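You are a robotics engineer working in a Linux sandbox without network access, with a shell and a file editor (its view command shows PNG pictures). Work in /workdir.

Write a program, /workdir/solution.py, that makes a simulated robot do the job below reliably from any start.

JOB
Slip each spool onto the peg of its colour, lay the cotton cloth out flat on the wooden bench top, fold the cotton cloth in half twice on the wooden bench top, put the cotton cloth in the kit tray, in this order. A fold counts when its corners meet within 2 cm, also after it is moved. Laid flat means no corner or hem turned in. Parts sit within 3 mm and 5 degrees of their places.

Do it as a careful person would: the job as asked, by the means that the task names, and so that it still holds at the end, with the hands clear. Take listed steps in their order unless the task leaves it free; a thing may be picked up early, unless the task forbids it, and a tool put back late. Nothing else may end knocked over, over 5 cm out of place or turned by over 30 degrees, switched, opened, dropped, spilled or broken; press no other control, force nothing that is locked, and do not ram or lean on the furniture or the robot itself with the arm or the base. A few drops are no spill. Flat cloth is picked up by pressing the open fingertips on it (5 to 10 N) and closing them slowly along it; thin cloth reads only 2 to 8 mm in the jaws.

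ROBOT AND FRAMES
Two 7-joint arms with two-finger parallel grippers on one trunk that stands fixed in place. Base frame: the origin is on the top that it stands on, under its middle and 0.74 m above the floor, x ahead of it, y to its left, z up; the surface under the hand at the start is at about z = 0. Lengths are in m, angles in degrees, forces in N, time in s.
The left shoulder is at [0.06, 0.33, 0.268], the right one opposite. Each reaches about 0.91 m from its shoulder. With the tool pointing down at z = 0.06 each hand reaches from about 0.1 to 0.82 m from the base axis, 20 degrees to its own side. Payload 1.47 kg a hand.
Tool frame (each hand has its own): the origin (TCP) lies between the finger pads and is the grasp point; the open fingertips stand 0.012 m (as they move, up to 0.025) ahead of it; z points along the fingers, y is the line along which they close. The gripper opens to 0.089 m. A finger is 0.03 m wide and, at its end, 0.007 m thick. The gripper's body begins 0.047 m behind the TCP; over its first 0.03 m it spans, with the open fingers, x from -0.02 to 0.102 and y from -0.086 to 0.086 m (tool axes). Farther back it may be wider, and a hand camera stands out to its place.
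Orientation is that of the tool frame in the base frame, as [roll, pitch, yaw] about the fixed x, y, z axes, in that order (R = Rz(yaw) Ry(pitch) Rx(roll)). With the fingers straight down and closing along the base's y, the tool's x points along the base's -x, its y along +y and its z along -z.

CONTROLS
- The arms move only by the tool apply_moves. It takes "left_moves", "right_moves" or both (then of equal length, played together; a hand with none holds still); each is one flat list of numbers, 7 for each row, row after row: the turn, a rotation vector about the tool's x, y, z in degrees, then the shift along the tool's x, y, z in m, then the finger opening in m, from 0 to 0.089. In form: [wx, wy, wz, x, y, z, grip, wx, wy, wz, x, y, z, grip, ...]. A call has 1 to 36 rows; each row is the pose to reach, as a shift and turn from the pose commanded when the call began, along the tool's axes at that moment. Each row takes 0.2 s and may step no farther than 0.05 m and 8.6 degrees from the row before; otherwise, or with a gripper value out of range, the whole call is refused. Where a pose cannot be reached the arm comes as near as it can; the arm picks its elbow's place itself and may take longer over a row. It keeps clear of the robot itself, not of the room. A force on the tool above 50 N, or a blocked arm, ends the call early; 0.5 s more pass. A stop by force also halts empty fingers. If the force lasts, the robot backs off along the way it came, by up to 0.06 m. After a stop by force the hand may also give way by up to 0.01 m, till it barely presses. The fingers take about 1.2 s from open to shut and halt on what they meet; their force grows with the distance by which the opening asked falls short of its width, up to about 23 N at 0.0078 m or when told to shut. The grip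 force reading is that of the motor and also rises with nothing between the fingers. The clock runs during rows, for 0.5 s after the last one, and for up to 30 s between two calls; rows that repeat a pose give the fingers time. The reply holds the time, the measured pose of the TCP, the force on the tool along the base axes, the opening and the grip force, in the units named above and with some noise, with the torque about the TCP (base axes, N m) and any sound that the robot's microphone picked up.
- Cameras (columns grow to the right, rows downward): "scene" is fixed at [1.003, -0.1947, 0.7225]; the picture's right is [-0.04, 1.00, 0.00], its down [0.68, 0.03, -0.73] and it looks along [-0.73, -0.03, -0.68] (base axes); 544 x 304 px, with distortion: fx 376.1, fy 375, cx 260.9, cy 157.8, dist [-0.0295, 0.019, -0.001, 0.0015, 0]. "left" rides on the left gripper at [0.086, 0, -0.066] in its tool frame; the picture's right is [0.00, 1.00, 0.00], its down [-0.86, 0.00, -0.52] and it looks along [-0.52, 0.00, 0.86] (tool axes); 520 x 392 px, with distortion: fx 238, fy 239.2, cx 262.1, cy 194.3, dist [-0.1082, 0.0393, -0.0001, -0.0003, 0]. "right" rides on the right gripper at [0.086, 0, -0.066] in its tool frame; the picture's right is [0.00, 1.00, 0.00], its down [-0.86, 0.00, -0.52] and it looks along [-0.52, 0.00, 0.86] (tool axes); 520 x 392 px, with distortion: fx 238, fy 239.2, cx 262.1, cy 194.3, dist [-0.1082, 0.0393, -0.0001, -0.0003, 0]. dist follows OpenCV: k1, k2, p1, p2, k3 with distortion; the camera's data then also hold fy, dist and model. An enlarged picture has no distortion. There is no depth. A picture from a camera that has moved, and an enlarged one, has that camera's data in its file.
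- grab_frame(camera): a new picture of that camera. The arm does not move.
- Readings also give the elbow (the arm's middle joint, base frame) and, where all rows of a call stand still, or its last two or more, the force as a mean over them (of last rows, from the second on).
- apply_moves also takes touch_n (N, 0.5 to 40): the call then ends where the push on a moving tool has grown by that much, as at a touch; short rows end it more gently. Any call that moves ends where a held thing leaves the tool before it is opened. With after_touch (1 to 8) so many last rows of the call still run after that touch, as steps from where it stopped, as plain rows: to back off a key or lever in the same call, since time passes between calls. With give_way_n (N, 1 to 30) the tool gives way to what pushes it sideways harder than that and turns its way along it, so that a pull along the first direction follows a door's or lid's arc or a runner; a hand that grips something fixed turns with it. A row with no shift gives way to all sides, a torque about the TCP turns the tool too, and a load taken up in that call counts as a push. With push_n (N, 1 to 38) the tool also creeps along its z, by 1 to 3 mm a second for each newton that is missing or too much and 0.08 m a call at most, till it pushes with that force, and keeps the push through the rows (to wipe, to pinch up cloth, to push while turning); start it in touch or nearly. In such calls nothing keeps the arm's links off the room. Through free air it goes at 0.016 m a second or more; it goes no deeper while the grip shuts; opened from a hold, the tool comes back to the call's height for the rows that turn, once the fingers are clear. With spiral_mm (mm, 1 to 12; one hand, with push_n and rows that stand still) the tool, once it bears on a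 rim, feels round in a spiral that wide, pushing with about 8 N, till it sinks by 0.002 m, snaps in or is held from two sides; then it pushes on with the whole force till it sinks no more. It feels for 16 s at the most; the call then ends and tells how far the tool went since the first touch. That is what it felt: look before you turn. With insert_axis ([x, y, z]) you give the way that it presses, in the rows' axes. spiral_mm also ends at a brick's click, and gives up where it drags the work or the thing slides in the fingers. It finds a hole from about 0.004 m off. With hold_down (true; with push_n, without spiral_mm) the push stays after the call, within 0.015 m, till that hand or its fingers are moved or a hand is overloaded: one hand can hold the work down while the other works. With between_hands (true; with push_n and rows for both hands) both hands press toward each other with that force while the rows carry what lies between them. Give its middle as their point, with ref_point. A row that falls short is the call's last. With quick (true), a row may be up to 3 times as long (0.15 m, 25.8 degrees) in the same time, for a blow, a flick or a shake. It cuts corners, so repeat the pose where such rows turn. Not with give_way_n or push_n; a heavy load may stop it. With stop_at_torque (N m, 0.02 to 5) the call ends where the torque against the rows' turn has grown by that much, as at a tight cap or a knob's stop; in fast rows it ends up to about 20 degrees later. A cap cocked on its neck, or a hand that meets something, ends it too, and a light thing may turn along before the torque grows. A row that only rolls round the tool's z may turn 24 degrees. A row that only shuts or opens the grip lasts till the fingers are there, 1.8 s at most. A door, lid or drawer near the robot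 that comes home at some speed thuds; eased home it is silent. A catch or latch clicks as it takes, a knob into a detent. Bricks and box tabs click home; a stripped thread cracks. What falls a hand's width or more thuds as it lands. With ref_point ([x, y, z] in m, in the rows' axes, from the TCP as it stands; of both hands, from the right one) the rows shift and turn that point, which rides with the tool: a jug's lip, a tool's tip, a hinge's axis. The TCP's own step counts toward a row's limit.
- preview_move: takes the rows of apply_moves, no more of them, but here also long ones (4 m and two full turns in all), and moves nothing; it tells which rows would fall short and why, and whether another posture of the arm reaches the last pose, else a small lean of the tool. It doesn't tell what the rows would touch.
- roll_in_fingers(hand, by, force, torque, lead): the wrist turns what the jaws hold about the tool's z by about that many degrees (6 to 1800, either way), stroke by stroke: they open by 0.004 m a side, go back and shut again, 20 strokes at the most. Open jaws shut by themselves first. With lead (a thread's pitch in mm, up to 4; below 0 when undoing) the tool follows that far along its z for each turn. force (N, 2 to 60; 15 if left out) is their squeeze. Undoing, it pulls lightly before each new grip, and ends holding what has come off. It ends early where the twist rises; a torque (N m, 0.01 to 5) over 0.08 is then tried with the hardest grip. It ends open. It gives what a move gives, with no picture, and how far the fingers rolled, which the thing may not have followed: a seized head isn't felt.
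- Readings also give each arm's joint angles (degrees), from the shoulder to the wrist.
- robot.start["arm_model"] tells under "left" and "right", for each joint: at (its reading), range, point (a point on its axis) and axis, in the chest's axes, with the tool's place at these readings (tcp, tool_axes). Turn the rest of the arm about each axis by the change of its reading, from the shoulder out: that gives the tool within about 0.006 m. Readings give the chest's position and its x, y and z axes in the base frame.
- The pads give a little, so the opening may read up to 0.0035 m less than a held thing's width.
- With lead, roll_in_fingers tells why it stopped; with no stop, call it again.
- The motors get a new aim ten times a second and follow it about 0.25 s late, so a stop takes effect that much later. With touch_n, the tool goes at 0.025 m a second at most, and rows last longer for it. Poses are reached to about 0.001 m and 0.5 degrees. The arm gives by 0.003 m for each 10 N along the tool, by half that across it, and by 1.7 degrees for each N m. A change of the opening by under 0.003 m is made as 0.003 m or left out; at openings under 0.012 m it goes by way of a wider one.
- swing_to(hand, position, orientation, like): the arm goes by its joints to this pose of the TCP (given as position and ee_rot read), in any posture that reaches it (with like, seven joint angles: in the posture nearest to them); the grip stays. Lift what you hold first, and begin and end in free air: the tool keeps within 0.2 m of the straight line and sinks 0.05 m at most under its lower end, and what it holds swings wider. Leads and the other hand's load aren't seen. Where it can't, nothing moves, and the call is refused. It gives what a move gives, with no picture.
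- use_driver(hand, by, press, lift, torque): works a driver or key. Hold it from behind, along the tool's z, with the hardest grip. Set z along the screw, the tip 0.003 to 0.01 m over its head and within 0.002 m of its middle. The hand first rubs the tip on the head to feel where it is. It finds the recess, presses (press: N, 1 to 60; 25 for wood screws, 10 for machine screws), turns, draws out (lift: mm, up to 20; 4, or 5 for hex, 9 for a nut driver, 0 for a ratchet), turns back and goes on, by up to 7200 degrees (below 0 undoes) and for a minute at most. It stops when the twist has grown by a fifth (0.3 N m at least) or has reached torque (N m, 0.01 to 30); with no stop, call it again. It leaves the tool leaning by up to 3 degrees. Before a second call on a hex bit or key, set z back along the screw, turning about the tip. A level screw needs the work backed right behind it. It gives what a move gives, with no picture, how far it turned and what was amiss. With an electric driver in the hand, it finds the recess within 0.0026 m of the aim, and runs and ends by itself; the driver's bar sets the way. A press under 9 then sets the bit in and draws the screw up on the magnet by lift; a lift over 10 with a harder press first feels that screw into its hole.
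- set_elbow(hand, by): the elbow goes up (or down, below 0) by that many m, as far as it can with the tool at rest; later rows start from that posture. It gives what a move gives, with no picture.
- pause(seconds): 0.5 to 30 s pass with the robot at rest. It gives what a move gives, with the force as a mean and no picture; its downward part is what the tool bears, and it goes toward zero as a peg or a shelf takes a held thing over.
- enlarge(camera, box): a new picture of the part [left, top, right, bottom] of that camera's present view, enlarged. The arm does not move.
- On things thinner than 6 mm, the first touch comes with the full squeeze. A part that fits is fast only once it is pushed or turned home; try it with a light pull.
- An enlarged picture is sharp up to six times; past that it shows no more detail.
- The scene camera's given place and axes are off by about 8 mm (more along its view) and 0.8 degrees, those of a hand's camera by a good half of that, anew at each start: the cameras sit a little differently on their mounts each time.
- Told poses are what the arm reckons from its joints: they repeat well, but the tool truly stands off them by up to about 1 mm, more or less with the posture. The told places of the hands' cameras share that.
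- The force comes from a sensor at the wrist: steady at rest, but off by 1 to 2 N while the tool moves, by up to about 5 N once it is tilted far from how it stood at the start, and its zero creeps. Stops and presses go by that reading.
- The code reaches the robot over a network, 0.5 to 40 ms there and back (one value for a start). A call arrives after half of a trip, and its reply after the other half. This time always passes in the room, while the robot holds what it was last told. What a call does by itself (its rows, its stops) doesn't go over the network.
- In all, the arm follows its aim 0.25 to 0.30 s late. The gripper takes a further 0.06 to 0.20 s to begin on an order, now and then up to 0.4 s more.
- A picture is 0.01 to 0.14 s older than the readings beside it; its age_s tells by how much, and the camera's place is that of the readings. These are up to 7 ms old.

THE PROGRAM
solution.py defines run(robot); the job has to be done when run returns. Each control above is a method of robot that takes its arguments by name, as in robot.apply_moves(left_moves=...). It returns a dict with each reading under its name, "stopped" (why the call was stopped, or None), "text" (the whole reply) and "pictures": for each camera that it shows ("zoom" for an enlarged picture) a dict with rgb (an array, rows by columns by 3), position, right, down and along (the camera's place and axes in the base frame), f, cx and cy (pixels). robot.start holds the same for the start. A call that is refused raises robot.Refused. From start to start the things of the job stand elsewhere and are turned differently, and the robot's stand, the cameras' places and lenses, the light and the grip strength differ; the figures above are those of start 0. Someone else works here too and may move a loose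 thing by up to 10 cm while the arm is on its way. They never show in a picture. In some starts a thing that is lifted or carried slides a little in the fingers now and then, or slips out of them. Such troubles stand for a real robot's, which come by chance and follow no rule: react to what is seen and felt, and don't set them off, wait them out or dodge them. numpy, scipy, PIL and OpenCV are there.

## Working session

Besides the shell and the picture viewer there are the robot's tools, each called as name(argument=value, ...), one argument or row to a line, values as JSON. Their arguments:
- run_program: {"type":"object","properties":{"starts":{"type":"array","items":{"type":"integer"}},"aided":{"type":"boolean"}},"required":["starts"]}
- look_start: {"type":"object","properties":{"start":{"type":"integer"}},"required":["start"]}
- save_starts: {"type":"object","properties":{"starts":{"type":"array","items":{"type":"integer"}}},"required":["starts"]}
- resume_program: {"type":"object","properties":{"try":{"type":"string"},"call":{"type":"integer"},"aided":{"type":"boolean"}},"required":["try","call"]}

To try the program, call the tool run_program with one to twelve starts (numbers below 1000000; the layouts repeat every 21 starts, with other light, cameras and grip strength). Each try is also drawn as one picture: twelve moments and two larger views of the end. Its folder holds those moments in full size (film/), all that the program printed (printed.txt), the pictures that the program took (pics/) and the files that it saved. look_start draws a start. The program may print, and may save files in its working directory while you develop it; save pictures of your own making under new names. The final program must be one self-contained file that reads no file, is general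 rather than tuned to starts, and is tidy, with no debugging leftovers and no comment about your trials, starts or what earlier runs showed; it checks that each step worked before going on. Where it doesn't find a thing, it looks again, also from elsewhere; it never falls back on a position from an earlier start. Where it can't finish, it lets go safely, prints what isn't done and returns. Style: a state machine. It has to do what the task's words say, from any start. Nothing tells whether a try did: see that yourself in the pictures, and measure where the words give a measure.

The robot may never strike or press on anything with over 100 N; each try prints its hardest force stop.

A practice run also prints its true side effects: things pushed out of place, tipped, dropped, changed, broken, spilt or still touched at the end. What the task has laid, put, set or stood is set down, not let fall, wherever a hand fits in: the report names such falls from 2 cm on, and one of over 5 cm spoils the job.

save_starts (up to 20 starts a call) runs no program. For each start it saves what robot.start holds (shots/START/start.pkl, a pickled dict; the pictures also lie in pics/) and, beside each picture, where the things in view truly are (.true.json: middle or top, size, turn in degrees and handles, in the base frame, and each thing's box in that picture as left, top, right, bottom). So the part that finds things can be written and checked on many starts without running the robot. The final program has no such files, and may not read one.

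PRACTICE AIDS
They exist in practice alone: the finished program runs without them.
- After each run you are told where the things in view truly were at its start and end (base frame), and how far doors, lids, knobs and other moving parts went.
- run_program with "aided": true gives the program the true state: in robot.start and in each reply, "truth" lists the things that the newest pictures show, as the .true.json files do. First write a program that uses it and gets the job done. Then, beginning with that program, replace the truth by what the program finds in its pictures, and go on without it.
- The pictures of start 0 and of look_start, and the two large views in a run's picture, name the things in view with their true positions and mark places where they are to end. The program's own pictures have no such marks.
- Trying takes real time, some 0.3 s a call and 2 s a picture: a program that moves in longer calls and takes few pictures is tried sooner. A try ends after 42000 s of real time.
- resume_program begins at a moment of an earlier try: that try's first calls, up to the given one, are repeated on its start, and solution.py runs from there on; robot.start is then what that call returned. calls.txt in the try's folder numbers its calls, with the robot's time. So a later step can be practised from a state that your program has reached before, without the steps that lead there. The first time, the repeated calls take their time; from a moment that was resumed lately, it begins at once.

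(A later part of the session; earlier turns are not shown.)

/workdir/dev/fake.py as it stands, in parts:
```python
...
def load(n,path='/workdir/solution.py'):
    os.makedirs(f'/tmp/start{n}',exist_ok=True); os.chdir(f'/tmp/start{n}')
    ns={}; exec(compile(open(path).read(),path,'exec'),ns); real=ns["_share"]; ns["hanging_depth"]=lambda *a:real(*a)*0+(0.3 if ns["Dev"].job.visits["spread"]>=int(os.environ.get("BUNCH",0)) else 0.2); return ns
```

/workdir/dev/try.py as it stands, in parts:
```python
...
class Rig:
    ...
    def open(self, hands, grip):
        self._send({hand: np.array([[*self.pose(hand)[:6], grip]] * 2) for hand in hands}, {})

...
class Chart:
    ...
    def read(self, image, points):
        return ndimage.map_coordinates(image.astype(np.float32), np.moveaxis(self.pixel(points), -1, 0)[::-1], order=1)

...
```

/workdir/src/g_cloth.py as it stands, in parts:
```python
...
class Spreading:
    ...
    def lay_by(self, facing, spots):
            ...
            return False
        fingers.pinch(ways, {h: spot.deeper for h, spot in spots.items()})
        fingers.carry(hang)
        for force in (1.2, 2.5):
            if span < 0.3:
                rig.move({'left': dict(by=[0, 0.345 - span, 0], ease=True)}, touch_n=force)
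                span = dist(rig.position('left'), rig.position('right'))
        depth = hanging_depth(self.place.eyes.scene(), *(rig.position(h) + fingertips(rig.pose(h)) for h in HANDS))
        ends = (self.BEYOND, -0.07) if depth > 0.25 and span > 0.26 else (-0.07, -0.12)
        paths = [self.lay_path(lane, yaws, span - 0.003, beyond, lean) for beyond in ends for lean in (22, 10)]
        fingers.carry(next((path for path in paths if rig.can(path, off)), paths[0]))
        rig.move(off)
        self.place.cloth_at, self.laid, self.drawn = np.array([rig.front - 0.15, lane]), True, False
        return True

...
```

run_program(
  starts=[42,43,44,45,46,47,49,50,51,54,57,59],
  aided=true,
)

```text
start 42: the program ran to its end; ended at 535 s after 271 calls; force stops 1, the hardest at 58 N; side effects: none; picture: runs/036_start42/film.png
truly, at the start (base frame, m): twine spool middle [0.4, 0.128, 0.027], turned -14.0 degrees; twine spool middle [0.386, 0.028, 0.027], turned -14.0 degrees; twine spool middle [0.524, 0.087, 0.027], turned -14.0 degrees; twine spool middle [0.476, -0.004, 0.027], turned -14.0 degrees; cotton cloth middle [0.206, -0.63, 0.023], its own corners [[0.118, -0.717, 0.009], [0.224, -0.697, 0.001], [0.267, -0.711, 0.032], [0.175, -0.555, 0.001]], 27% lying open; wooden bench top top [0.217, -0.12, 0.0], turned 90.0 degrees; kit tray top [0.444, 0.057, 0.006], turned 166.0 degrees; kit tray middle [0.437, 0.026, 0.025], turned 166.0 degrees
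truly, at the end (base frame, m): twine spool middle [0.495, -0.119, 0.027], turned -28.0 degrees; twine spool middle [0.437, -0.106, 0.027], turned -20.0 degrees; twine spool middle [0.378, -0.092, 0.027], turned -38.0 degrees; twine spool middle [0.319, -0.078, 0.027], turned -32.0 degrees; cotton cloth middle [0.426, 0.066, 0.008], its own corners [[0.366, 0.158, 0.007], [0.36, 0.162, 0.007], [0.362, 0.161, 0.01], [0.363, 0.159, 0.011]], 26% lying open; wooden bench top top [0.217, -0.12, 0.0], turned 90.0 degrees; kit tray top [0.444, 0.055, 0.006], turned 167.0 degrees; kit tray middle [0.437, 0.025, 0.025], turned 167.0 degrees

start 43: the program ran to its end; ended at 412 s after 210 calls; force stops 0; side effects: none; picture: runs/036_start43/film.png
truly, at the start (base frame, m): twine spool middle [0.298, 0.312, 0.027], turned 86.0 degrees; twine spool middle [0.398, 0.315, 0.027], turned 86.0 degrees; twine spool middle [0.316, 0.441, 0.027], turned 86.0 degrees; twine spool middle [0.414, 0.41, 0.027], turned 86.0 degrees; cotton cloth middle [0.325, -0.259, 0.025], its own corners [[0.236, -0.337, 0.003], [0.325, -0.317, 0.025], [0.4, -0.356, 0.001], [0.31, -0.148, 0.001]], 26% lying open; wooden bench top top [0.218, 0.23, 0.0], turned 90.0 degrees; kit tray top [0.36, 0.368, 0.006], turned -94.0 degrees; kit tray middle [0.391, 0.366, 0.025], turned -94.0 degrees
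truly, at the end (base frame, m): twine spool middle [0.524, 0.446, 0.027], turned 105.0 degrees; twine spool middle [0.521, 0.386, 0.027], turned 96.0 degrees; twine spool middle [0.517, 0.327, 0.027], turned 63.0 degrees; twine spool middle [0.513, 0.266, 0.027], turned 67.0 degrees; cotton cloth middle [0.333, 0.38, 0.01], its own corners [[0.253, 0.466, 0.007], [0.255, 0.471, 0.007], [0.257, 0.455, 0.011], [0.256, 0.461, 0.01]], 25% lying open; wooden bench top top [0.218, 0.23, 0.0], turned 90.0 degrees; kit tray top [0.36, 0.367, 0.006], turned -94.0 degrees; kit tray middle [0.391, 0.365, 0.025], turned -94.0 degrees

start 44: the program crashed; ended at 141 s after 85 calls; force stops 0; side effects: kit cloth is still touched; picture: runs/036_start44/film.png
truly, at the start (base frame, m): twine spool middle [0.406, 0.414, 0.027], turned -5.0 degrees; twine spool middle [0.407, 0.313, 0.027], turned -5.0 degrees; twine spool middle [0.535, 0.392, 0.027], turned -5.0 degrees; twine spool middle [0.501, 0.295, 0.027], turned -5.0 degrees; cotton cloth middle [0.31, -0.317, 0.024], its own corners [[0.234, -0.409, 0.004], [0.303, -0.358, 0.022], [0.433, -0.393, 0.01], [0.286, -0.225, 0.001]], 25% lying open; wooden bench top top [0.218, 0.18, 0.0], turned 90.0 degrees; kit tray top [0.461, 0.35, 0.006], turned 175.0 degrees; kit tray middle [0.458, 0.319, 0.025], turned 175.0 degrees
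truly, at the end (base frame, m): twine spool middle [0.537, 0.184, 0.027], turned -35.0 degrees; twine spool middle [0.477, 0.19, 0.027], turned -21.0 degrees; twine spool middle [0.417, 0.195, 0.027], turned -36.0 degrees; twine spool middle [0.358, 0.2, 0.027], turned -25.0 degrees; cotton cloth middle [0.337, -0.119, 0.259], its own corners [[0.384, -0.015, 0.116], [0.316, -0.23, 0.075], [0.339, -0.326, 0.337], [0.35, -0.029, 0.349]], 12% lying open; wooden bench top top [0.218, 0.18, 0.0], turned 90.0 degrees; kit tray top [0.461, 0.35, 0.006], turned 175.0 degrees
Traceback (most recent call last):
  File "solution.py", line 1885, in run
    Job(robot).run()
    ~~~~~~~~~~~~~~^^
  File "solution.py", line 1872, in run
    following = getattr(self, state)()
  File "solution.py", line 1958, in g
    r = f(self)
  File "solution.py", line 1830, in spread
    self.spreading.spread(self.cloth, skip=self.failures % 3)
    ~~~~~~~~~~~~~~~~~~~~~^^^^^^^^^^^^^^^^^^^^^^^^^^^^^^^^^^^^
  File "solution.py", line 1378, in spread
    if dist(a.place, b.place) > 0.15 and any(self.lay_by(*share) for share in self.shares(a, b)):
                                         ~~~^^^^^^^^^^^^^^^^^^^^^^^^^^^^^^^^^^^^^^^^^^^^^^^^^^^^
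  File "solution.py", line 1378, in <genexpr>
    if dist(a.place, b.place) > 0.15 and any(self.lay_by(*share) for share in self.shares(a, b)):
                                             ~~~~~~~~~~~^^^^^^^^
  File "solution.py", line 1977, in g
    try: r = f(self, *a, **k)
             ~^^^^^^^^^^^^^^^
  File "solution.py", line 1438, in lay_by
    ends = [self.BEYOND] * (depth > 0.25 and span > 0.26) + [-0.07, -0.12]
           ~~~~~~~~~~~~~~^~~~~~~~~~~~~~~~~~~~~~~~~~~~~~~~
TypeError: can't multiply sequence by non-int of type 'numpy.bool'

start 45: the program crashed; ended at 191 s after 112 calls; force stops 0; side effects: kit cloth is still touched; picture: runs/036_start45/film.png
truly, at the start (base frame, m): twine spool middle [0.243, 0.301, 0.027], turned 67.0 degrees; twine spool middle [0.339, 0.271, 0.027], turned 67.0 degrees; twine spool middle [0.303, 0.417, 0.027], turned 67.0 degrees; twine spool middle [0.385, 0.354, 0.027], turned 67.0 degrees; cotton cloth middle [0.315, -0.363, 0.024], its own corners [[0.258, -0.474, 0.001], [0.327, -0.406, 0.024], [0.368, -0.386, 0.001], [0.221, -0.314, 0.001]], 21% lying open; wooden bench top top [0.218, 0.18, 0.0], turned 90.0 degrees; kit tray top [0.32, 0.333, 0.006], turned -113.0 degrees; kit tray middle [0.349, 0.321, 0.025], turned -113.0 degrees
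truly, at the end (base frame, m): twine spool middle [0.504, 0.353, 0.027], turned 78.0 degrees; twine spool middle [0.479, 0.297, 0.027], turned 74.0 degrees; twine spool middle [0.455, 0.242, 0.027], turned 34.0 degrees; twine spool middle [0.432, 0.188, 0.027], turned 42.0 degrees; cotton cloth middle [0.353, -0.07, 0.256], its own corners [[0.365, -0.267, 0.354], [0.369, -0.207, 0.116], [0.333, 0.062, 0.106], [0.306, 0.062, 0.33]], 12% lying open; wooden bench top top [0.218, 0.18, 0.0], turned 90.0 degrees; kit tray top [0.322, 0.333, 0.006], turned -113.0 degrees
Traceback (most recent call last):
  File "solution.py", line 1885, in run
    Job(robot).run()
    ~~~~~~~~~~~~~~^^
  File "solution.py", line 1872, in run
    following = getattr(self, state)()
  File "solution.py", line 1958, in g
    r = f(self)
  File "solution.py", line 1830, in spread
    self.spreading.spread(self.cloth, skip=self.failures % 3)
    ~~~~~~~~~~~~~~~~~~~~~^^^^^^^^^^^^^^^^^^^^^^^^^^^^^^^^^^^^
  File "solution.py", line 1378, in spread
    if dist(a.place, b.place) > 0.15 and any(self.lay_by(*share) for share in self.shares(a, b)):
                                         ~~~^^^^^^^^^^^^^^^^^^^^^^^^^^^^^^^^^^^^^^^^^^^^^^^^^^^^
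  File "solution.py", line 1378, in <genexpr>
    if dist(a.place, b.place) > 0.15 and any(self.lay_by(*share) for share in self.shares(a, b)):
                                             ~~~~~~~~~~~^^^^^^^^
  File "solution.py", line 1977, in g
    try: r = f(self, *a, **k)
             ~^^^^^^^^^^^^^^^
  File "solution.py", line 1438, in lay_by
    ends = [self.BEYOND] * (depth > 0.25 and span > 0.26) + [-0.07, -0.12]
           ~~~~~~~~~~~~~~^~~~~~~~~~~~~~~~~~~~~~~~~~~~~~~~
TypeError: can't multiply sequence by non-int of type 'numpy.bool'

start 46: the program crashed; ended at 141 s after 84 calls; force stops 0; side effects: kit cloth is still touched; picture: runs/036_start46/film.png
truly, at the start (base frame, m): twine spool middle [0.316, 0.304, 0.027], turned 78.0 degrees; twine spool middle [0.416, 0.292, 0.027], turned 78.0 degrees; twine spool middle [0.354, 0.428, 0.027], turned 78.0 degrees; twine spool middle [0.446, 0.383, 0.027], turned 78.0 degrees; cotton cloth middle [0.267, -0.302, 0.022], its own corners [[0.166, -0.359, 0.002], [0.271, -0.348, 0.001], [0.346, -0.41, 0.001], [0.275, -0.192, 0.001]], 29% lying open; kit tray top [0.386, 0.35, 0.006], turned -102.0 degrees; kit tray middle [0.417, 0.343, 0.025], turned -102.0 degrees
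truly, at the end (base frame, m): twine spool middle [0.563, 0.398, 0.027], turned 91.0 degrees; twine spool middle [0.549, 0.339, 0.027], turned 85.0 degrees; twine spool middle [0.536, 0.281, 0.027], turned 53.0 degrees; twine spool middle [0.522, 0.222, 0.027], turned 61.0 degrees; cotton cloth middle [0.34, -0.064, 0.26], its own corners [[0.386, 0.086, 0.125], [0.345, -0.172, 0.079], [0.341, -0.269, 0.336], [0.374, 0.009, 0.326]], 14% lying open; wooden bench top top [0.217, 0.18, 0.0], turned 90.0 degrees; kit tray top [0.388, 0.346, 0.006], turned -103.0 degrees
Traceback (most recent call last):
  File "solution.py", line 1885, in run
    Job(robot).run()
    ~~~~~~~~~~~~~~^^
  File "solution.py", line 1872, in run
    following = getattr(self, state)()
  File "solution.py", line 1958, in g
    r = f(self)
  File "solution.py", line 1830, in spread
    self.spreading.spread(self.cloth, skip=self.failures % 3)
    ~~~~~~~~~~~~~~~~~~~~~^^^^^^^^^^^^^^^^^^^^^^^^^^^^^^^^^^^^
  File "solution.py", line 1378, in spread
    if dist(a.place, b.place) > 0.15 and any(self.lay_by(*share) for share in self.shares(a, b)):
                                         ~~~^^^^^^^^^^^^^^^^^^^^^^^^^^^^^^^^^^^^^^^^^^^^^^^^^^^^
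  File "solution.py", line 1378, in <genexpr>
    if dist(a.place, b.place) > 0.15 and any(self.lay_by(*share) for share in self.shares(a, b)):
                                             ~~~~~~~~~~~^^^^^^^^
  File "solution.py", line 1977, in g
    try: r = f(self, *a, **k)
             ~^^^^^^^^^^^^^^^
  File "solution.py", line 1438, in lay_by
    ends = [self.BEYOND] * (depth > 0.25 and span > 0.26) + [-0.07, -0.12]
           ~~~~~~~~~~~~~~^~~~~~~~~~~~~~~~~~~~~~~~~~~~~~~~
TypeError: can't multiply sequence by non-int of type 'numpy.bool'

start 47: the program crashed; ended at 142 s after 83 calls; force stops 0; side effects: kit cloth is still touched; picture: runs/036_start47/film.png
truly, at the start (base frame, m): twine spool middle [0.446, 0.281, 0.027], turned -173.0 degrees; twine spool middle [0.423, 0.378, 0.027], turned -173.0 degrees; twine spool middle [0.316, 0.273, 0.027], turned -173.0 degrees; twine spool middle [0.328, 0.376, 0.027], turned -173.0 degrees; cotton cloth middle [0.253, -0.3, 0.022], its own corners [[0.219, -0.426, 0.018], [0.294, -0.336, 0.008], [0.326, -0.326, 0.008], [0.195, -0.239, 0.001]], 23% lying open; wooden bench top top [0.218, 0.23, 0.0], turned 90.0 degrees; kit tray top [0.379, 0.331, 0.006], turned 7.0 degrees; kit tray middle [0.375, 0.362, 0.025], turned 7.0 degrees
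truly, at the end (base frame, m): twine spool middle [0.27, 0.477, 0.027], turned -130.0 degrees; twine spool middle [0.33, 0.485, 0.027], turned -150.0 degrees; twine spool middle [0.39, 0.493, 0.027], turned -134.0 degrees; twine spool middle [0.449, 0.5, 0.027], turned -160.0 degrees; cotton cloth middle [0.354, -0.093, 0.314], its own corners [[0.337, -0.272, 0.359], [0.383, -0.208, 0.18], [0.398, 0.091, 0.241], [0.354, -0.04, 0.301]], 15% lying open; wooden bench top top [0.218, 0.23, 0.0], turned 90.0 degrees; kit tray top [0.38, 0.331, 0.006], turned 7.0 degrees
Traceback (most recent call last):
  File "solution.py", line 1885, in run
    Job(robot).run()
    ~~~~~~~~~~~~~~^^
  File "solution.py", line 1872, in run
    following = getattr(self, state)()
  File "solution.py", line 1958, in g
    r = f(self)
  File "solution.py", line 1830, in spread
    self.spreading.spread(self.cloth, skip=self.failures % 3)
    ~~~~~~~~~~~~~~~~~~~~~^^^^^^^^^^^^^^^^^^^^^^^^^^^^^^^^^^^^
  File "solution.py", line 1378, in spread
    if dist(a.place, b.place) > 0.15 and any(self.lay_by(*share) for share in self.shares(a, b)):
                                         ~~~^^^^^^^^^^^^^^^^^^^^^^^^^^^^^^^^^^^^^^^^^^^^^^^^^^^^
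  File "solution.py", line 1378, in <genexpr>
    if dist(a.place, b.place) > 0.15 and any(self.lay_by(*share) for share in self.shares(a, b)):
                                             ~~~~~~~~~~~^^^^^^^^
  File "solution.py", line 1977, in g
    try: r = f(self, *a, **k)
             ~^^^^^^^^^^^^^^^
  File "solution.py", line 1438, in lay_by
    ends = [self.BEYOND] * (depth > 0.25 and span > 0.26) + [-0.07, -0.12]
           ~~~~~~~~~~~~~~^~~~~~~~~~~~~~~~~~~~~~~~~~~~~~~~
TypeError: can't multiply sequence by non-int of type 'numpy.bool'

start 49: the program ran to its end; ended at 334 s after 167 calls; force stops 0; side effects: none; picture: runs/036_start49/film.png
truly, at the start (base frame, m): twine spool middle [0.463, 0.205, 0.027], turned -132.0 degrees; twine spool middle [0.382, 0.264, 0.027], turned -132.0 degrees; twine spool middle [0.369, 0.114, 0.027], turned -132.0 degrees; twine spool middle [0.311, 0.2, 0.027], turned -132.0 degrees; cotton cloth middle [0.286, -0.361, 0.022], its own corners [[0.199, -0.453, 0.001], [0.303, -0.394, 0.001], [0.412, -0.392, 0.008], [0.206, -0.273, 0.001]], 29% lying open; wooden bench top top [0.218, 0.13, 0.0], turned 90.0 degrees; kit tray top [0.379, 0.199, 0.006], turned 48.0 degrees; kit tray middle [0.356, 0.22, 0.025], turned 48.0 degrees
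truly, at the end (base frame, m): twine spool middle [0.203, 0.237, 0.027], turned -148.0 degrees; twine spool middle [0.243, 0.282, 0.027], turned -135.0 degrees; twine spool middle [0.283, 0.327, 0.027], turned -98.0 degrees; twine spool middle [0.322, 0.371, 0.027], turned -96.0 degrees; cotton cloth middle [0.366, 0.215, 0.008], its own corners [[0.354, 0.335, 0.008], [0.36, 0.331, 0.008], [0.36, 0.332, 0.007], [0.362, 0.328, 0.009]], 26% lying open; wooden bench top top [0.218, 0.13, 0.0], turned 90.0 degrees; kit tray top [0.38, 0.199, 0.006], turned 48.0 degrees; kit tray middle [0.357, 0.22, 0.025], turned 48.0 degrees

start 50: the program ran to its end; ended at 325 s after 165 calls; force stops 0; side effects: none; picture: runs/036_start50/film.png
truly, at the start (base frame, m): twine spool middle [0.391, 0.236, 0.027], turned 159.0 degrees; twine spool middle [0.418, 0.333, 0.027], turned 159.0 degrees; twine spool middle [0.274, 0.293, 0.027], turned 159.0 degrees; twine spool middle [0.333, 0.377, 0.027], turned 159.0 degrees; cotton cloth middle [0.264, -0.358, 0.026], its own corners [[0.221, -0.457, 0.001], [0.3, -0.385, 0.001], [0.396, -0.385, 0.001], [0.187, -0.276, 0.001]], 27% lying open; wooden bench top top [0.217, 0.18, 0.0], turned 90.0 degrees; kit tray top [0.356, 0.313, 0.006], turned -22.0 degrees; kit tray middle [0.368, 0.342, 0.025], turned -22.0 degrees
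truly, at the end (base frame, m): twine spool middle [0.337, 0.503, 0.027], turned -158.0 degrees; twine spool middle [0.392, 0.479, 0.027], turned 180.0 degrees; twine spool middle [0.448, 0.455, 0.027], turned -176.0 degrees; twine spool middle [0.503, 0.432, 0.027], turned 159.0 degrees; cotton cloth middle [0.337, 0.325, 0.009], its own corners [[0.3, 0.44, 0.009], [0.301, 0.436, 0.008], [0.3, 0.438, 0.007], [0.302, 0.432, 0.01]], 26% lying open; wooden bench top top [0.217, 0.18, 0.0], turned 90.0 degrees; kit tray top [0.357, 0.321, 0.006], turned -23.0 degrees; kit tray middle [0.37, 0.35, 0.025], turned -23.0 degrees

start 51: the program crashed; ended at 434 s after 233 calls; force stops 0; side effects: kit cloth is still touched; picture: runs/036_start51/film.png
truly, at the start (base frame, m): twine spool middle [0.312, 0.392, 0.027], turned 31.0 degrees; twine spool middle [0.373, 0.311, 0.027], turned 31.0 degrees; twine spool middle [0.428, 0.451, 0.027], turned 31.0 degrees; twine spool middle [0.459, 0.352, 0.027], turned 31.0 degrees; cotton cloth middle [0.263, -0.359, 0.02], its own corners [[0.218, -0.48, 0.011], [0.309, -0.404, 0.001], [0.345, -0.399, 0.018], [0.201, -0.288, 0.001]], 28% lying open; wooden bench top top [0.218, 0.18, 0.0], turned 90.0 degrees; kit tray top [0.394, 0.373, 0.006], turned -149.0 degrees; kit tray middle [0.41, 0.346, 0.025], turned -149.0 degrees
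truly, at the end (base frame, m): twine spool middle [0.557, 0.279, 0.027], turned 12.0 degrees; twine spool middle [0.505, 0.247, 0.027], turned 25.0 degrees; twine spool middle [0.453, 0.217, 0.027], turned -3.0 degrees; twine spool middle [0.403, 0.185, 0.027], turned 8.0 degrees; cotton cloth middle [0.35, -0.069, 0.316], its own corners [[0.32, 0.033, 0.263], [0.36, 0.036, 0.288], [0.346, -0.276, 0.372], [0.377, -0.168, 0.189]], 17% lying open; wooden bench top top [0.218, 0.18, 0.0], turned 90.0 degrees; kit tray top [0.397, 0.368, 0.006], turned -149.0 degrees; kit tray middle [0.413, 0.341, 0.025], turned -149.0 degrees
Traceback (most recent call last):
  File "solution.py", line 1885, in run
    Job(robot).run()
    ~~~~~~~~~~~~~~^^
  File "solution.py", line 1872, in run
    following = getattr(self, state)()
  File "solution.py", line 1958, in g
    r = f(self)
  File "solution.py", line 1830, in spread
    self.spreading.spread(self.cloth, skip=self.failures % 3)
    ~~~~~~~~~~~~~~~~~~~~~^^^^^^^^^^^^^^^^^^^^^^^^^^^^^^^^^^^^
  File "solution.py", line 1378, in spread
    if dist(a.place, b.place) > 0.15 and any(self.lay_by(*share) for share in self.shares(a, b)):
                                         ~~~^^^^^^^^^^^^^^^^^^^^^^^^^^^^^^^^^^^^^^^^^^^^^^^^^^^^
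  File "solution.py", line 1378, in <genexpr>
    if dist(a.place, b.place) > 0.15 and any(self.lay_by(*share) for share in self.shares(a, b)):
                                             ~~~~~~~~~~~^^^^^^^^
  File "solution.py", line 1977, in g
    try: r = f(self, *a, **k)
             ~^^^^^^^^^^^^^^^
  File "solution.py", line 1438, in lay_by
    ends = [self.BEYOND] * (depth > 0.25 and span > 0.26) + [-0.07, -0.12]
           ~~~~~~~~~~~~~~^~~~~~~~~~~~~~~~~~~~~~~~~~~~~~~~
TypeError: can't multiply sequence by non-int of type 'numpy.bool'

start 54: the program ran to its end; ended at 347 s after 181 calls; force stops 0; side effects: none; picture: runs/036_start54/film.png
truly, at the start (base frame, m): twine spool middle [0.453, 0.334, 0.027], turned -102.0 degrees; twine spool middle [0.353, 0.344, 0.027], turned -102.0 degrees; twine spool middle [0.417, 0.208, 0.027], turned -102.0 degrees; twine spool middle [0.324, 0.253, 0.027], turned -102.0 degrees; cotton cloth middle [0.312, -0.343, 0.026], its own corners [[0.224, -0.427, 0.013], [0.313, -0.405, 0.001], [0.407, -0.431, 0.004], [0.303, -0.241, 0.001]], 24% lying open; wooden bench top top [0.218, 0.18, 0.0], turned 90.0 degrees; kit tray top [0.384, 0.287, 0.006], turned 78.0 degrees; kit tray middle [0.353, 0.293, 0.025], turned 78.0 degrees
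truly, at the end (base frame, m): twine spool middle [0.214, 0.227, 0.027], turned -141.0 degrees; twine spool middle [0.226, 0.286, 0.027], turned -118.0 degrees; twine spool middle [0.237, 0.345, 0.027], turned -77.0 degrees; twine spool middle [0.249, 0.403, 0.027], turned -63.0 degrees; cotton cloth middle [0.372, 0.295, 0.009], its own corners [[0.306, 0.392, 0.009], [0.305, 0.392, 0.008], [0.305, 0.393, 0.007], [0.311, 0.388, 0.01]], 26% lying open; wooden bench top top [0.218, 0.18, 0.0], turned 90.0 degrees; kit tray top [0.386, 0.285, 0.006], turned 79.0 degrees; kit tray middle [0.356, 0.291, 0.025], turned 79.0 degrees

start 57: the program crashed; ended at 148 s after 87 calls; force stops 0; side effects: kit cloth is still touched; picture: runs/036_start57/film.png
truly, at the start (base frame, m): twine spool middle [0.415, 0.229, 0.027], turned -158.0 degrees; twine spool middle [0.369, 0.318, 0.027], turned -158.0 degrees; twine spool middle [0.291, 0.19, 0.027], turned -158.0 degrees; twine spool middle [0.277, 0.292, 0.027], turned -158.0 degrees; cotton cloth middle [0.278, -0.383, 0.021], its own corners [[0.177, -0.444, 0.001], [0.288, -0.44, 0.003], [0.342, -0.483, 0.012], [0.278, -0.264, 0.001]], 23% lying open; wooden bench top top [0.168, 0.13, 0.0], turned 90.0 degrees; kit tray top [0.338, 0.261, 0.006], turned 22.0 degrees
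truly, at the end (base frame, m): twine spool middle [0.197, 0.378, 0.027], turned -123.0 degrees; twine spool middle [0.252, 0.4, 0.027], turned -137.0 degrees; twine spool middle [0.308, 0.422, 0.027], turned -107.0 degrees; twine spool middle [0.364, 0.445, 0.027], turned -129.0 degrees; cotton cloth middle [0.292, -0.109, 0.247], its own corners [[0.304, 0.059, 0.078], [0.275, -0.267, 0.1], [0.297, -0.296, 0.362], [0.306, 0.016, 0.332]], 13% lying open; wooden bench top top [0.168, 0.13, 0.0], turned 90.0 degrees; kit tray top [0.338, 0.263, 0.006], turned 21.0 degrees
Traceback (most recent call last):
  File "solution.py", line 1885, in run
    Job(robot).run()
    ~~~~~~~~~~~~~~^^
  File "solution.py", line 1872, in run
    following = getattr(self, state)()
  File "solution.py", line 1958, in g
    r = f(self)
  File "solution.py", line 1830, in spread
    self.spreading.spread(self.cloth, skip=self.failures % 3)
    ~~~~~~~~~~~~~~~~~~~~~^^^^^^^^^^^^^^^^^^^^^^^^^^^^^^^^^^^^
  File "solution.py", line 1378, in spread
    if dist(a.place, b.place) > 0.15 and any(self.lay_by(*share) for share in self.shares(a, b)):
                                         ~~~^^^^^^^^^^^^^^^^^^^^^^^^^^^^^^^^^^^^^^^^^^^^^^^^^^^^
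  File "solution.py", line 1378, in <genexpr>
    if dist(a.place, b.place) > 0.15 and any(self.lay_by(*share) for share in self.shares(a, b)):
                                             ~~~~~~~~~~~^^^^^^^^
  File "solution.py", line 1977, in g
    try: r = f(self, *a, **k)
             ~^^^^^^^^^^^^^^^
  File "solution.py", line 1438, in lay_by
    ends = [self.BEYOND] * (depth > 0.25 and span > 0.26) + [-0.07, -0.12]
           ~~~~~~~~~~~~~~^~~~~~~~~~~~~~~~~~~~~~~~~~~~~~~~
TypeError: can't multiply sequence by non-int of type 'numpy.bool'

start 59: the program crashed; ended at 155 s after 96 calls; force stops 0; side effects: kit cloth is still touched; picture: runs/036_start59/film.png
truly, at the start (base frame, m): twine spool middle [0.265, 0.216, 0.027], turned 92.0 degrees; twine spool middle [0.364, 0.23, 0.027], turned 92.0 degrees; twine spool middle [0.269, 0.346, 0.027], turned 92.0 degrees; twine spool middle [0.37, 0.326, 0.027], turned 92.0 degrees; cotton cloth middle [0.297, -0.401, 0.023], its own corners [[0.195, -0.486, 0.018], [0.284, -0.458, 0.036], [0.349, -0.481, 0.003], [0.255, -0.304, 0.001]], 23% lying open; wooden bench top top [0.218, 0.13, 0.0], turned 90.0 degrees; kit tray top [0.321, 0.279, 0.006], turned -88.0 degrees; kit tray middle [0.352, 0.28, 0.025], turned -88.0 degrees
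truly, at the end (base frame, m): twine spool middle [0.477, 0.369, 0.027], turned 128.0 degrees; twine spool middle [0.479, 0.31, 0.027], turned 107.0 degrees; twine spool middle [0.481, 0.25, 0.027], turned 77.0 degrees; twine spool middle [0.483, 0.189, 0.027], turned 76.0 degrees; cotton cloth middle [0.347, -0.106, 0.225], its own corners [[0.357, 0.072, 0.057], [0.342, 0.063, 0.335], [0.331, -0.219, 0.344], [0.346, -0.273, 0.068]], 10% lying open; kit tray top [0.321, 0.275, 0.006], turned -88.0 degrees; kit tray middle [0.353, 0.276, 0.025], turned -88.0 degrees
Traceback (most recent call last):
  File "solution.py", line 1885, in run
    Job(robot).run()
    ~~~~~~~~~~~~~~^^
  File "solution.py", line 1872, in run
    following = getattr(self, state)()
  File "solution.py", line 1958, in g
    r = f(self)
  File "solution.py", line 1830, in spread
    self.spreading.spread(self.cloth, skip=self.failures % 3)
    ~~~~~~~~~~~~~~~~~~~~~^^^^^^^^^^^^^^^^^^^^^^^^^^^^^^^^^^^^
  File "solution.py", line 1378, in spread
    if dist(a.place, b.place) > 0.15 and any(self.lay_by(*share) for share in self.shares(a, b)):
                                         ~~~^^^^^^^^^^^^^^^^^^^^^^^^^^^^^^^^^^^^^^^^^^^^^^^^^^^^
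  File "solution.py", line 1378, in <genexpr>
    if dist(a.place, b.place) > 0.15 and any(self.lay_by(*share) for share in self.shares(a, b)):
                                             ~~~~~~~~~~~^^^^^^^^
  File "solution.py", line 1977, in g
    try: r = f(self, *a, **k)
             ~^^^^^^^^^^^^^^^
  File "solution.py", line 1438, in lay_by
    ends = [self.BEYOND] * (depth > 0.25 and span > 0.26) + [-0.07, -0.12]
           ~~~~~~~~~~~~~~^~~~~~~~~~~~~~~~~~~~~~~~~~~~~~~~
TypeError: can't multiply sequence by non-int of type 'numpy.bool'
```

```bash
cd /workdir; python3 - <<'E'
def sub(f,a,b):
    s=open(f).read(); assert s.count(a)==1,(f,a,s.count(a)); open(f,'w').write(s.replace(a,b))
sub('src/g_cloth.py',"ends = [self.BEYOND] * (depth > 0.25 and span > 0.26) + [-0.07, -0.12]","ends = (self.BEYOND, -0.07) if depth > 0.25 and span > 0.26 else (-0.07, -0.12)")
sub('dev/fake.py','ns["hanging_depth"]=lambda *a:0.3','real=ns["_share"]; ns["hanging_depth"]=lambda *a:real(*a)*0+(0.3 if ns["Dev"].job.visits["spread"]>=int(os.environ.get("BUNCH",0)) else 0.2)')
E
python3 dev/seq.py 036 2>&1 | cut -c1-260
```

```text
42 M M [78:0.27] d(0.61) [90:0.53] L0(#1:1.7 H0.29,223) [109:0.53] L180(#1:2.0 H0.28,281) [128:0.55] h [141:0.82] h [154:0.82] L0(#1:2.9 H0.28,322) [168:0.74] h [181:1.0] F1 [197:0.51/6] b [204:0.51/6] F2 !<stopped in row 3 (right hand): the force on t> [223:0

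43 M !<stopped in row 6 (left hand): the held thing > M M [82:0.26] L0(#0:2.2 H0.26,295) [101:0.62] h [114:0.86] L0(#0:3.7 H0.30,330) [128:0.82] h [141:1.0] F1 [157:0.5/8] b [164:0.5/8] F2 [179:0.26/7] R [188:0.27/7] b [195:0.24/15] STOW [209:0.25/17] FIN t 41

44 M !<no spool in the fingers> M M [75:0.25] CRASH t 113.5 real 481 

45 M M [72:0.21] d(0.13) [83:0.27] L0(fresh2:1.6 H0.26,229) [102:0.37] CRASH t 170.0 real 1040 

46 M M [74:0.29] CRASH t 114.8 real 516 

47 M M [75:0.23] CRASH t 119.1 real 484 

49 M M [72:0.29] L0(#0:2.3 H0.27,327) [86:0.76] h [99:1.0] F1 [115:0.5/9] b [122:0.5/14] F2 [136:0.25/11] R [145:0.26/12] b [152:0.25/16] STOW [166:0.26/11] FIN t 331.6 real 2140 

50 M M [69:0.27] L0(#0:2.5 H0.26,287) [88:0.77] h [101:0.98] F1 [113:0.51/11] b [120:0.5/10] F2 [134:0.26/10] R [143:0.26/10] b [150:0.26/10] STOW [164:0.26/8] FIN t 322.8 real 2262 

51 M M [75:0.28] d(0.0) [89:0.5] L180(#0:2.3 H0.29,296) [109:0.69] h [122:0.9] L0(#0:4.0 H0.28,303) [140:0.83] h [153:0.97] L0(#0:0.7 H0.27,323) [171:0.84] h [184:1.0] F1 [200:0.53/5] b [207:0.52/7] F2 [224:0.27/293] CRASH t 409.2 real 2646 

54 M !<stopped in row 6 (left hand): the held thing > M M [86:0.24] L0(#0:1.8 H0.29,339) [104:0.77] h [117:1.0] F1 [129:0.5/12] b [136:0.51/19] F2 [150:0.27/8] R [159:0.26/7] b [166:0.26/7] STOW [180:0.26/8] FIN t 344.7 real 2260 

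57 M M [77:0.23] CRASH t 121.5 real 497 

59 M M [71:0.23] d(0.0) [85:0.5] CRASH t 130.9 real 673 
```

```bash
cd /workdir; grep -n -A40 "^STATE fold_twice" runs/036_start42/log.txt | cut -c1-250 | head -64
```

```text
292:STATE fold_twice t 388.5 real 2453
293-CLAMP (False, l21spool-3)
294-CLAMP (False, l21spool-3)
295-CLAMP (False, l21spool-2)
296-  [205] t=392.8 r swing p=[0.6131, -0.4043, 0.1597] o=[6, -6, 52] F=[-0.2, -0.1, 0.3] w=0.0887 gf=0.1 j=[-25, 41, -1, 78, 43, 94, 138]  
297-  [206] t=396.8 l swing p=[0.6246, -0.1048, 0.159] o=[-6, -5, -52] F=[-1.3, 0.6, 1.7] w=0.0883 gf=0.0 j=[25, 43, 1, 80, 63, 56, 162]  
298-  [207] t=398.5 l p=[0.6713, -0.1403, 0.0895] o=[-6, -5, -52] F=[-1.5, 0.5, 1.6] w=0.0701 gf=0.2 j=[26, 64, 1, 55, 60, 57, 168]  
299-  [207] t=398.5 r p=[0.6716, -0.4117, 0.0887] o=[6, -6, 52] F=[0.0, -0.3, 0.0] w=0.0701 gf=0.0 j=[-24, 62, 0, 55, 43, 94, 141]  
300-  [208] t=400.5 l p=[0.6419, -0.191, 0.0101] o=[-6, -6, -51] F=[-1.3, 0.1, 2.0] w=0.0701 gf=0.1 j=[31, 73, 4, 50, 62, 50, 166]  
301-  [208] t=400.5 r p=[0.6423, -0.3628, 0.01] o=[6, -6, 51] F=[0.2, -0.7, 0.1] w=0.0701 gf=0.2 j=[-20, 58, 1, 74, 45, 81, 133]  
302-  [209] t=403.9 l p=[0.6425, -0.1922, 0.0197] o=[-6, -5, -52] F=[-1.6, -1.2, 4.2] w=0.0025 gf=20.6 j=[30, 72, 4, 51, 62, 50, 165]  
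303-  [209] t=403.9 r p=[0.6413, -0.3629, 0.0177] o=[6, -5, 52] F=[0.9, 1.1, 0.4] w=0.0105 gf=20.6 j=[-20, 57, 1, 75, 46, 81, 133]  
304-CLAMP (True, {'right': [642, -365], 'left': [640, -188]}, [(0.0025, 20.6), (0.0105, 20.6)])
305-  [210] t=405.1 l p=[0.6279, -0.1921, 0.0283] o=[-13, -4, -52] F=[-1.5, -1.3, 2.5] w=0.0019 gf=21.3 j=[30, 66, 6, 60, 63, 46, 155]  STOP stopped in row 3 (right hand): the force on the tool passed its limit at 58 N (the readings are from after th
306-  [210] t=405.1 r p=[0.6387, -0.3609, 0.0218] o=[13, -2, 51] F=[2.7, 0.1, -1.3] w=0.0109 gf=20.8 j=[-21, 53, 2, 81, 47, 76, 123]  STOP stopped in row 3 (right hand): the force on the tool passed its limit at 58 N (the readings are from after the
307-TROUBLE stopped in row 3 (right hand): the force on the tool passed its limit at 58 N (the readings are from after the stop); the commanded pose is now the measured one ['fold_twice:1843', 'second:1681', 'carry:1273', 'go:340'] l21spool-2
308-TRUE trouble call 210 [[640, -350, 9], [636, -352, 8], [285, -369, 2], [292, -368, 1]] open 0.51 top 0.026 spread [7, 356]
309-fold_twice: stopped in row 3 (right hand): the force on the tool passed its limit at 58 N (the readings are from after the stop); the commanded pose is now the measured one
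310-  [211] t=406.4 l p=[0.628, -0.1913, 0.0354] o=[-13, -4, -52] F=[-1.1, -1.4, 1.4] w=0.0019 gf=20.9 j=[30, 65, 6, 61, 63, 46, 156] touch_n=5 
311-  [211] t=406.4 r p=[0.6387, -0.3603, 0.0367] o=[13, -2, 51] F=[-0.4, 1.4, -0.1] w=0.0105 gf=20.8 j=[-21, 52, 2, 81, 46, 77, 124] touch_n=5 
312-  [212] t=408.6 l p=[0.6284, -0.191, 0.0342] o=[-13, -4, -52] F=[-1.3, 0.4, 2.3] w=0.0201 gf=0.0 j=[30, 66, 6, 61, 63, 46, 156]  
313-  [212] t=408.6 r p=[0.6388, -0.3608, 0.0365] o=[13, -2, 51] F=[-0.1, 0.2, 0.1] w=0.0205 gf=0.0 j=[-21, 52, 2, 81, 46, 77, 124]  
314-  [213] t=409.3 l p=[0.6285, -0.1603, 0.0576] o=[-13, -5, -52] F=[-1.1, 0.7, 0.8] w=0.0201 gf=0.1 j=[28, 59, 6, 69, 64, 48, 153]  
315-  [214] t=410.2 r p=[0.6402, -0.3926, 0.0618] o=[13, -2, 51] F=[0.1, -0.8, 0.5] w=0.0205 gf=0.1 j=[-23, 51, 1, 77, 45, 82, 125]  
316-  [215] t=411.4 l p=[0.631, -0.159, 0.1205] o=[-13, -4, -52] F=[-1.7, 0.2, 1.7] w=0.0201 gf=0.0 j=[28, 52, 4, 70, 61, 50, 158]  
317-  [216] t=412.5 r p=[0.6401, -0.3921, 0.1202] o=[13, -2, 51] F=[0.1, -0.2, 0.3] w=0.0205 gf=0.1 j=[-23, 46, 0, 77, 44, 86, 129]  
318-STATE inspect t 412.5 real 2605
319-  [217] t=413.5 r p=[0.6406, -0.3918, 0.1605] o=[13, -2, 51] F=[0.4, -0.3, 0.7] w=0.0205 gf=0.0 j=[-24, 43, 0, 76, 44, 90, 132]  
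320-  [218] t=415.0 l p=[0.6306, -0.1599, 0.1588] o=[-13, -4, -52] F=[-1.3, 0.2, 1.9] w=0.0201 gf=0.0 j=[28, 49, 4, 70, 60, 52, 162]  
321-  [219] t=419.7 l swing p=[0.4789, 0.3664, 0.2701] o=[-175, 0, 0] F=[-0.7, -0.3, 0.2] w=0.0201 gf=0.1 j=[-3, -11, -2, 122, 0, 69, 0]  
322-  [220] t=422.8 r swing p=[0.3988, -0.2791, 0.4342] o=[180, 17, 0] F=[0.2, -0.1, 0.5] w=0.0205 gf=0.1 j=[10, -37, 0, 121, -3, 79, 10]  
323-  [221] t=424.1 l p=[0.4779, 0.3663, 0.27] o=[-175, 0, 0] F=[-0.9, -0.1, 0.1] w=0.0887 gf=0.0 j=[-3, -11, -2, 122, 0, 70, 0]  
324-  [221] t=424.1 r p=[0.399, -0.2797, 0.4334] o=[180, 17, 0] F=[0.1, -0.2, 0.3] w=0.0887 gf=0.0 j=[10, -37, 0, 120, -3, 80, 10]  
325-SEEN inspect1 area 0.49 cut 0 ('corners', [[638, -363], [637, -187], [285, -194], [288, -369]], 'sides', [350, 177, 352, 176], 'gaps', [7, 5, 2, 2]) -> fold_twice
326-TRUE inspect1 call 223 [[639, -354, -7], [637, -361, -9], [285, -369, 2], [292, -368, 1]] open 0.52 top 0.013 spread [8, 354]
327:STATE fold_twice t 424.1 real 2638
328-CLAMP (False, l21spool-3)
329-CLAMP (False, l21spool-2)
330-CLAMP (False, l21spool-1)
331-  [224] t=428.6 r swing p=[0.6123, -0.4031, 0.1594] o=[6, -5, 52] F=[0.1, -0.4, 0.5] w=0.0887 gf=0.0 j=[-24, 41, -1, 79, 43, 93, 138]  
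332-  [225] t=432.7 l swing p=[0.6245, -0.1036, 0.16] o=[-6, -6, -52] F=[-1.5, 0.7, 1.5] w=0.0883 gf=0.1 j=[24, 43, 3, 80, 61, 55, 163]  
333-  [226] t=434.4 l p=[0.6726, -0.139, 0.0881] o=[-6, -5, -52] F=[-1.3, 0.6, 1.9] w=0.0698 gf=0.1 j=[25, 64, 3, 55, 58, 56, 168]  
334-  [226] t=434.4 r p=[0.6727, -0.411, 0.0892] o=[6, -5, 52] F=[0.2, -0.1, 0.4] w=0.0701 gf=0.1 j=[-24, 62, 0, 55, 43, 94, 141]  
335-  [227] t=437.2 l p=[0.6415, -0.1898, 0.0105] o=[-6, -5, -52] F=[-1.4, 0.6, 1.8] w=0.0698 gf=0.1 j=[30, 73, 5, 51, 60, 49, 165]  
336-  [227] t=437.2 r p=[0.6416, -0.3598, 0.0083] o=[6, -6, 52] F=[0.0, 0.1, 0.5] w=0.0701 gf=0.1 j=[-20, 58, 1, 74, 46, 80, 133]  
337-  [228] t=439.7 l p=[0.6424, -0.1899, 0.0187] o=[-6, -5, -52] F=[-1.0, 0.3, 2.1] w=0.0019 gf=20.3 j=[30, 72, 5, 52, 60, 49, 166]  
338-  [228] t=439.7 r p=[0.642, -0.3606, 0.019] o=[6, -6, 52] F=[-0.3, 0.0, 2.5] w=0.0028 gf=20.8 j=[-20, 57, 0, 75, 46, 81, 133]  
339-CLAMP (True, {'right': [644, -363], 'left': [638, -187]}, [(0.0019, 20.3), (0.0028, 20.8)])
340-  [229] t=446.7 l p=[0.2845, -0.2002, 0.0334] o=[180, 0, -48] F=[-0.9, 0.4, 1.5] w=0.0019 gf=21.1 j=[47, 31, 19, 118, 130, 16, -66]  
341-  [229] t=446.7 r p=[0.2922, -0.3613, 0.0316] o=[180, 0, 48] F=[0.3, -0.4, 0.6] w=0.0019 gf=21.2 j=[-40, 7, 2, 155, 42, 60, -73]  
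342-  [230] t=449.3 l p=[0.2835, -0.1649, 0.1109] o=[180, 0, -48] F=[-0.9, 0.3, 1.1] w=0.0121 gf=0.0 j=[40, 14, 25, 129, 113, 16, -46]  
343-  [230] t=449.3 r p=[0.2918, -0.396, 0.1102] o=[180, 0, 48] F=[0.3, -0.5, -0.1] w=0.0121 gf=0.0 j=[-42, -6, -3, 151, 32, 75, -65]  
344-STATE inspect t 449.3 real 2826
345-  [231] t=450.3 r p=[0.2922, -0.3961, 0.1599] o=[180, 0, 48] F=[-0.3, -0.2, 0.3] w=0.0121 gf=0.1 j=[-47, -13, 0, 148, 31, 84, -61]  
346-  [232] t=451.3 l p=[0.2839, -0.165, 0.1604] o=[180, 0, -48] F=[-0.5, 1.3, 1.4] w=0.0121 gf=0.2 j=[39, 7, 27, 132, 99, 16, -28]  
347-  [233] t=454.1 l swing p=[0.4786, 0.3669, 0.2699] o=[-175, 0, 0] F=[-1.3, -0.3, -0.1] w=0.0121 gf=0.0 j=[-5, -11, 0, 122, 0, 69, 0]  
348-  [234] t=456.2 r swing p=[0.375, -0.282, 0.2969] o=[-180, 5, 0] F=[-0.2, -0.4, 0.5] w=0.0121 gf=0.0 j=[10, -36, 0, 138, -1, 73, 10]  
349-  [235] t=457.5 l p=[0.4785, 0.3665, 0.2697] o=[-175, 0, 0] F=[-0.9, 0.0, 0.0] w=0.0887 gf=0.0 j=[-5, -11, 0, 122, 0, 69, 0]  
350-  [235] t=457.5 r p=[0.375, -0.282, 0.2969] o=[-180, 5, 0] F=[-0.1, -0.5, 0.6] w=0.088 gf=0.1 j=[10, -36, 0, 138, -1, 73, 10]  
351-SEEN inspect2 area 0.248 cut 0 ('corners', [[465, -368], [460, -191], [285, -194], [287, -370]], 'sides', [178, 177, 175, 176], 'gaps', [4, 1, 1, 3]) -> turn_round
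352-TRUE inspect2 call 237 [[292, -356, 4], [297, -363, 12], [285, -369, 1], [291, -367, 1]] open 0.26 top 0.016 spread [11, 17]
353-STATE turn_round t 457.5 real 2852
354-  [238] t=461.1 r swing p=[0.3739, -0.2809, 0.1594] o=[91, 0, 0] F=[0.0, -0.1, 0.7] w=0.0887 gf=0.1 j=[7, -25, 2, 153, 1, 52, 97]  
355-  [239] t=462.1 r p=[0.3751, -0.2812, 0.0876] o=[91, 0, 0] F=[-0.1, -0.4, 0.5] w=0.0887 gf=0.0 j=[7, -14, 2, 158, 1, 36, 97]  
```

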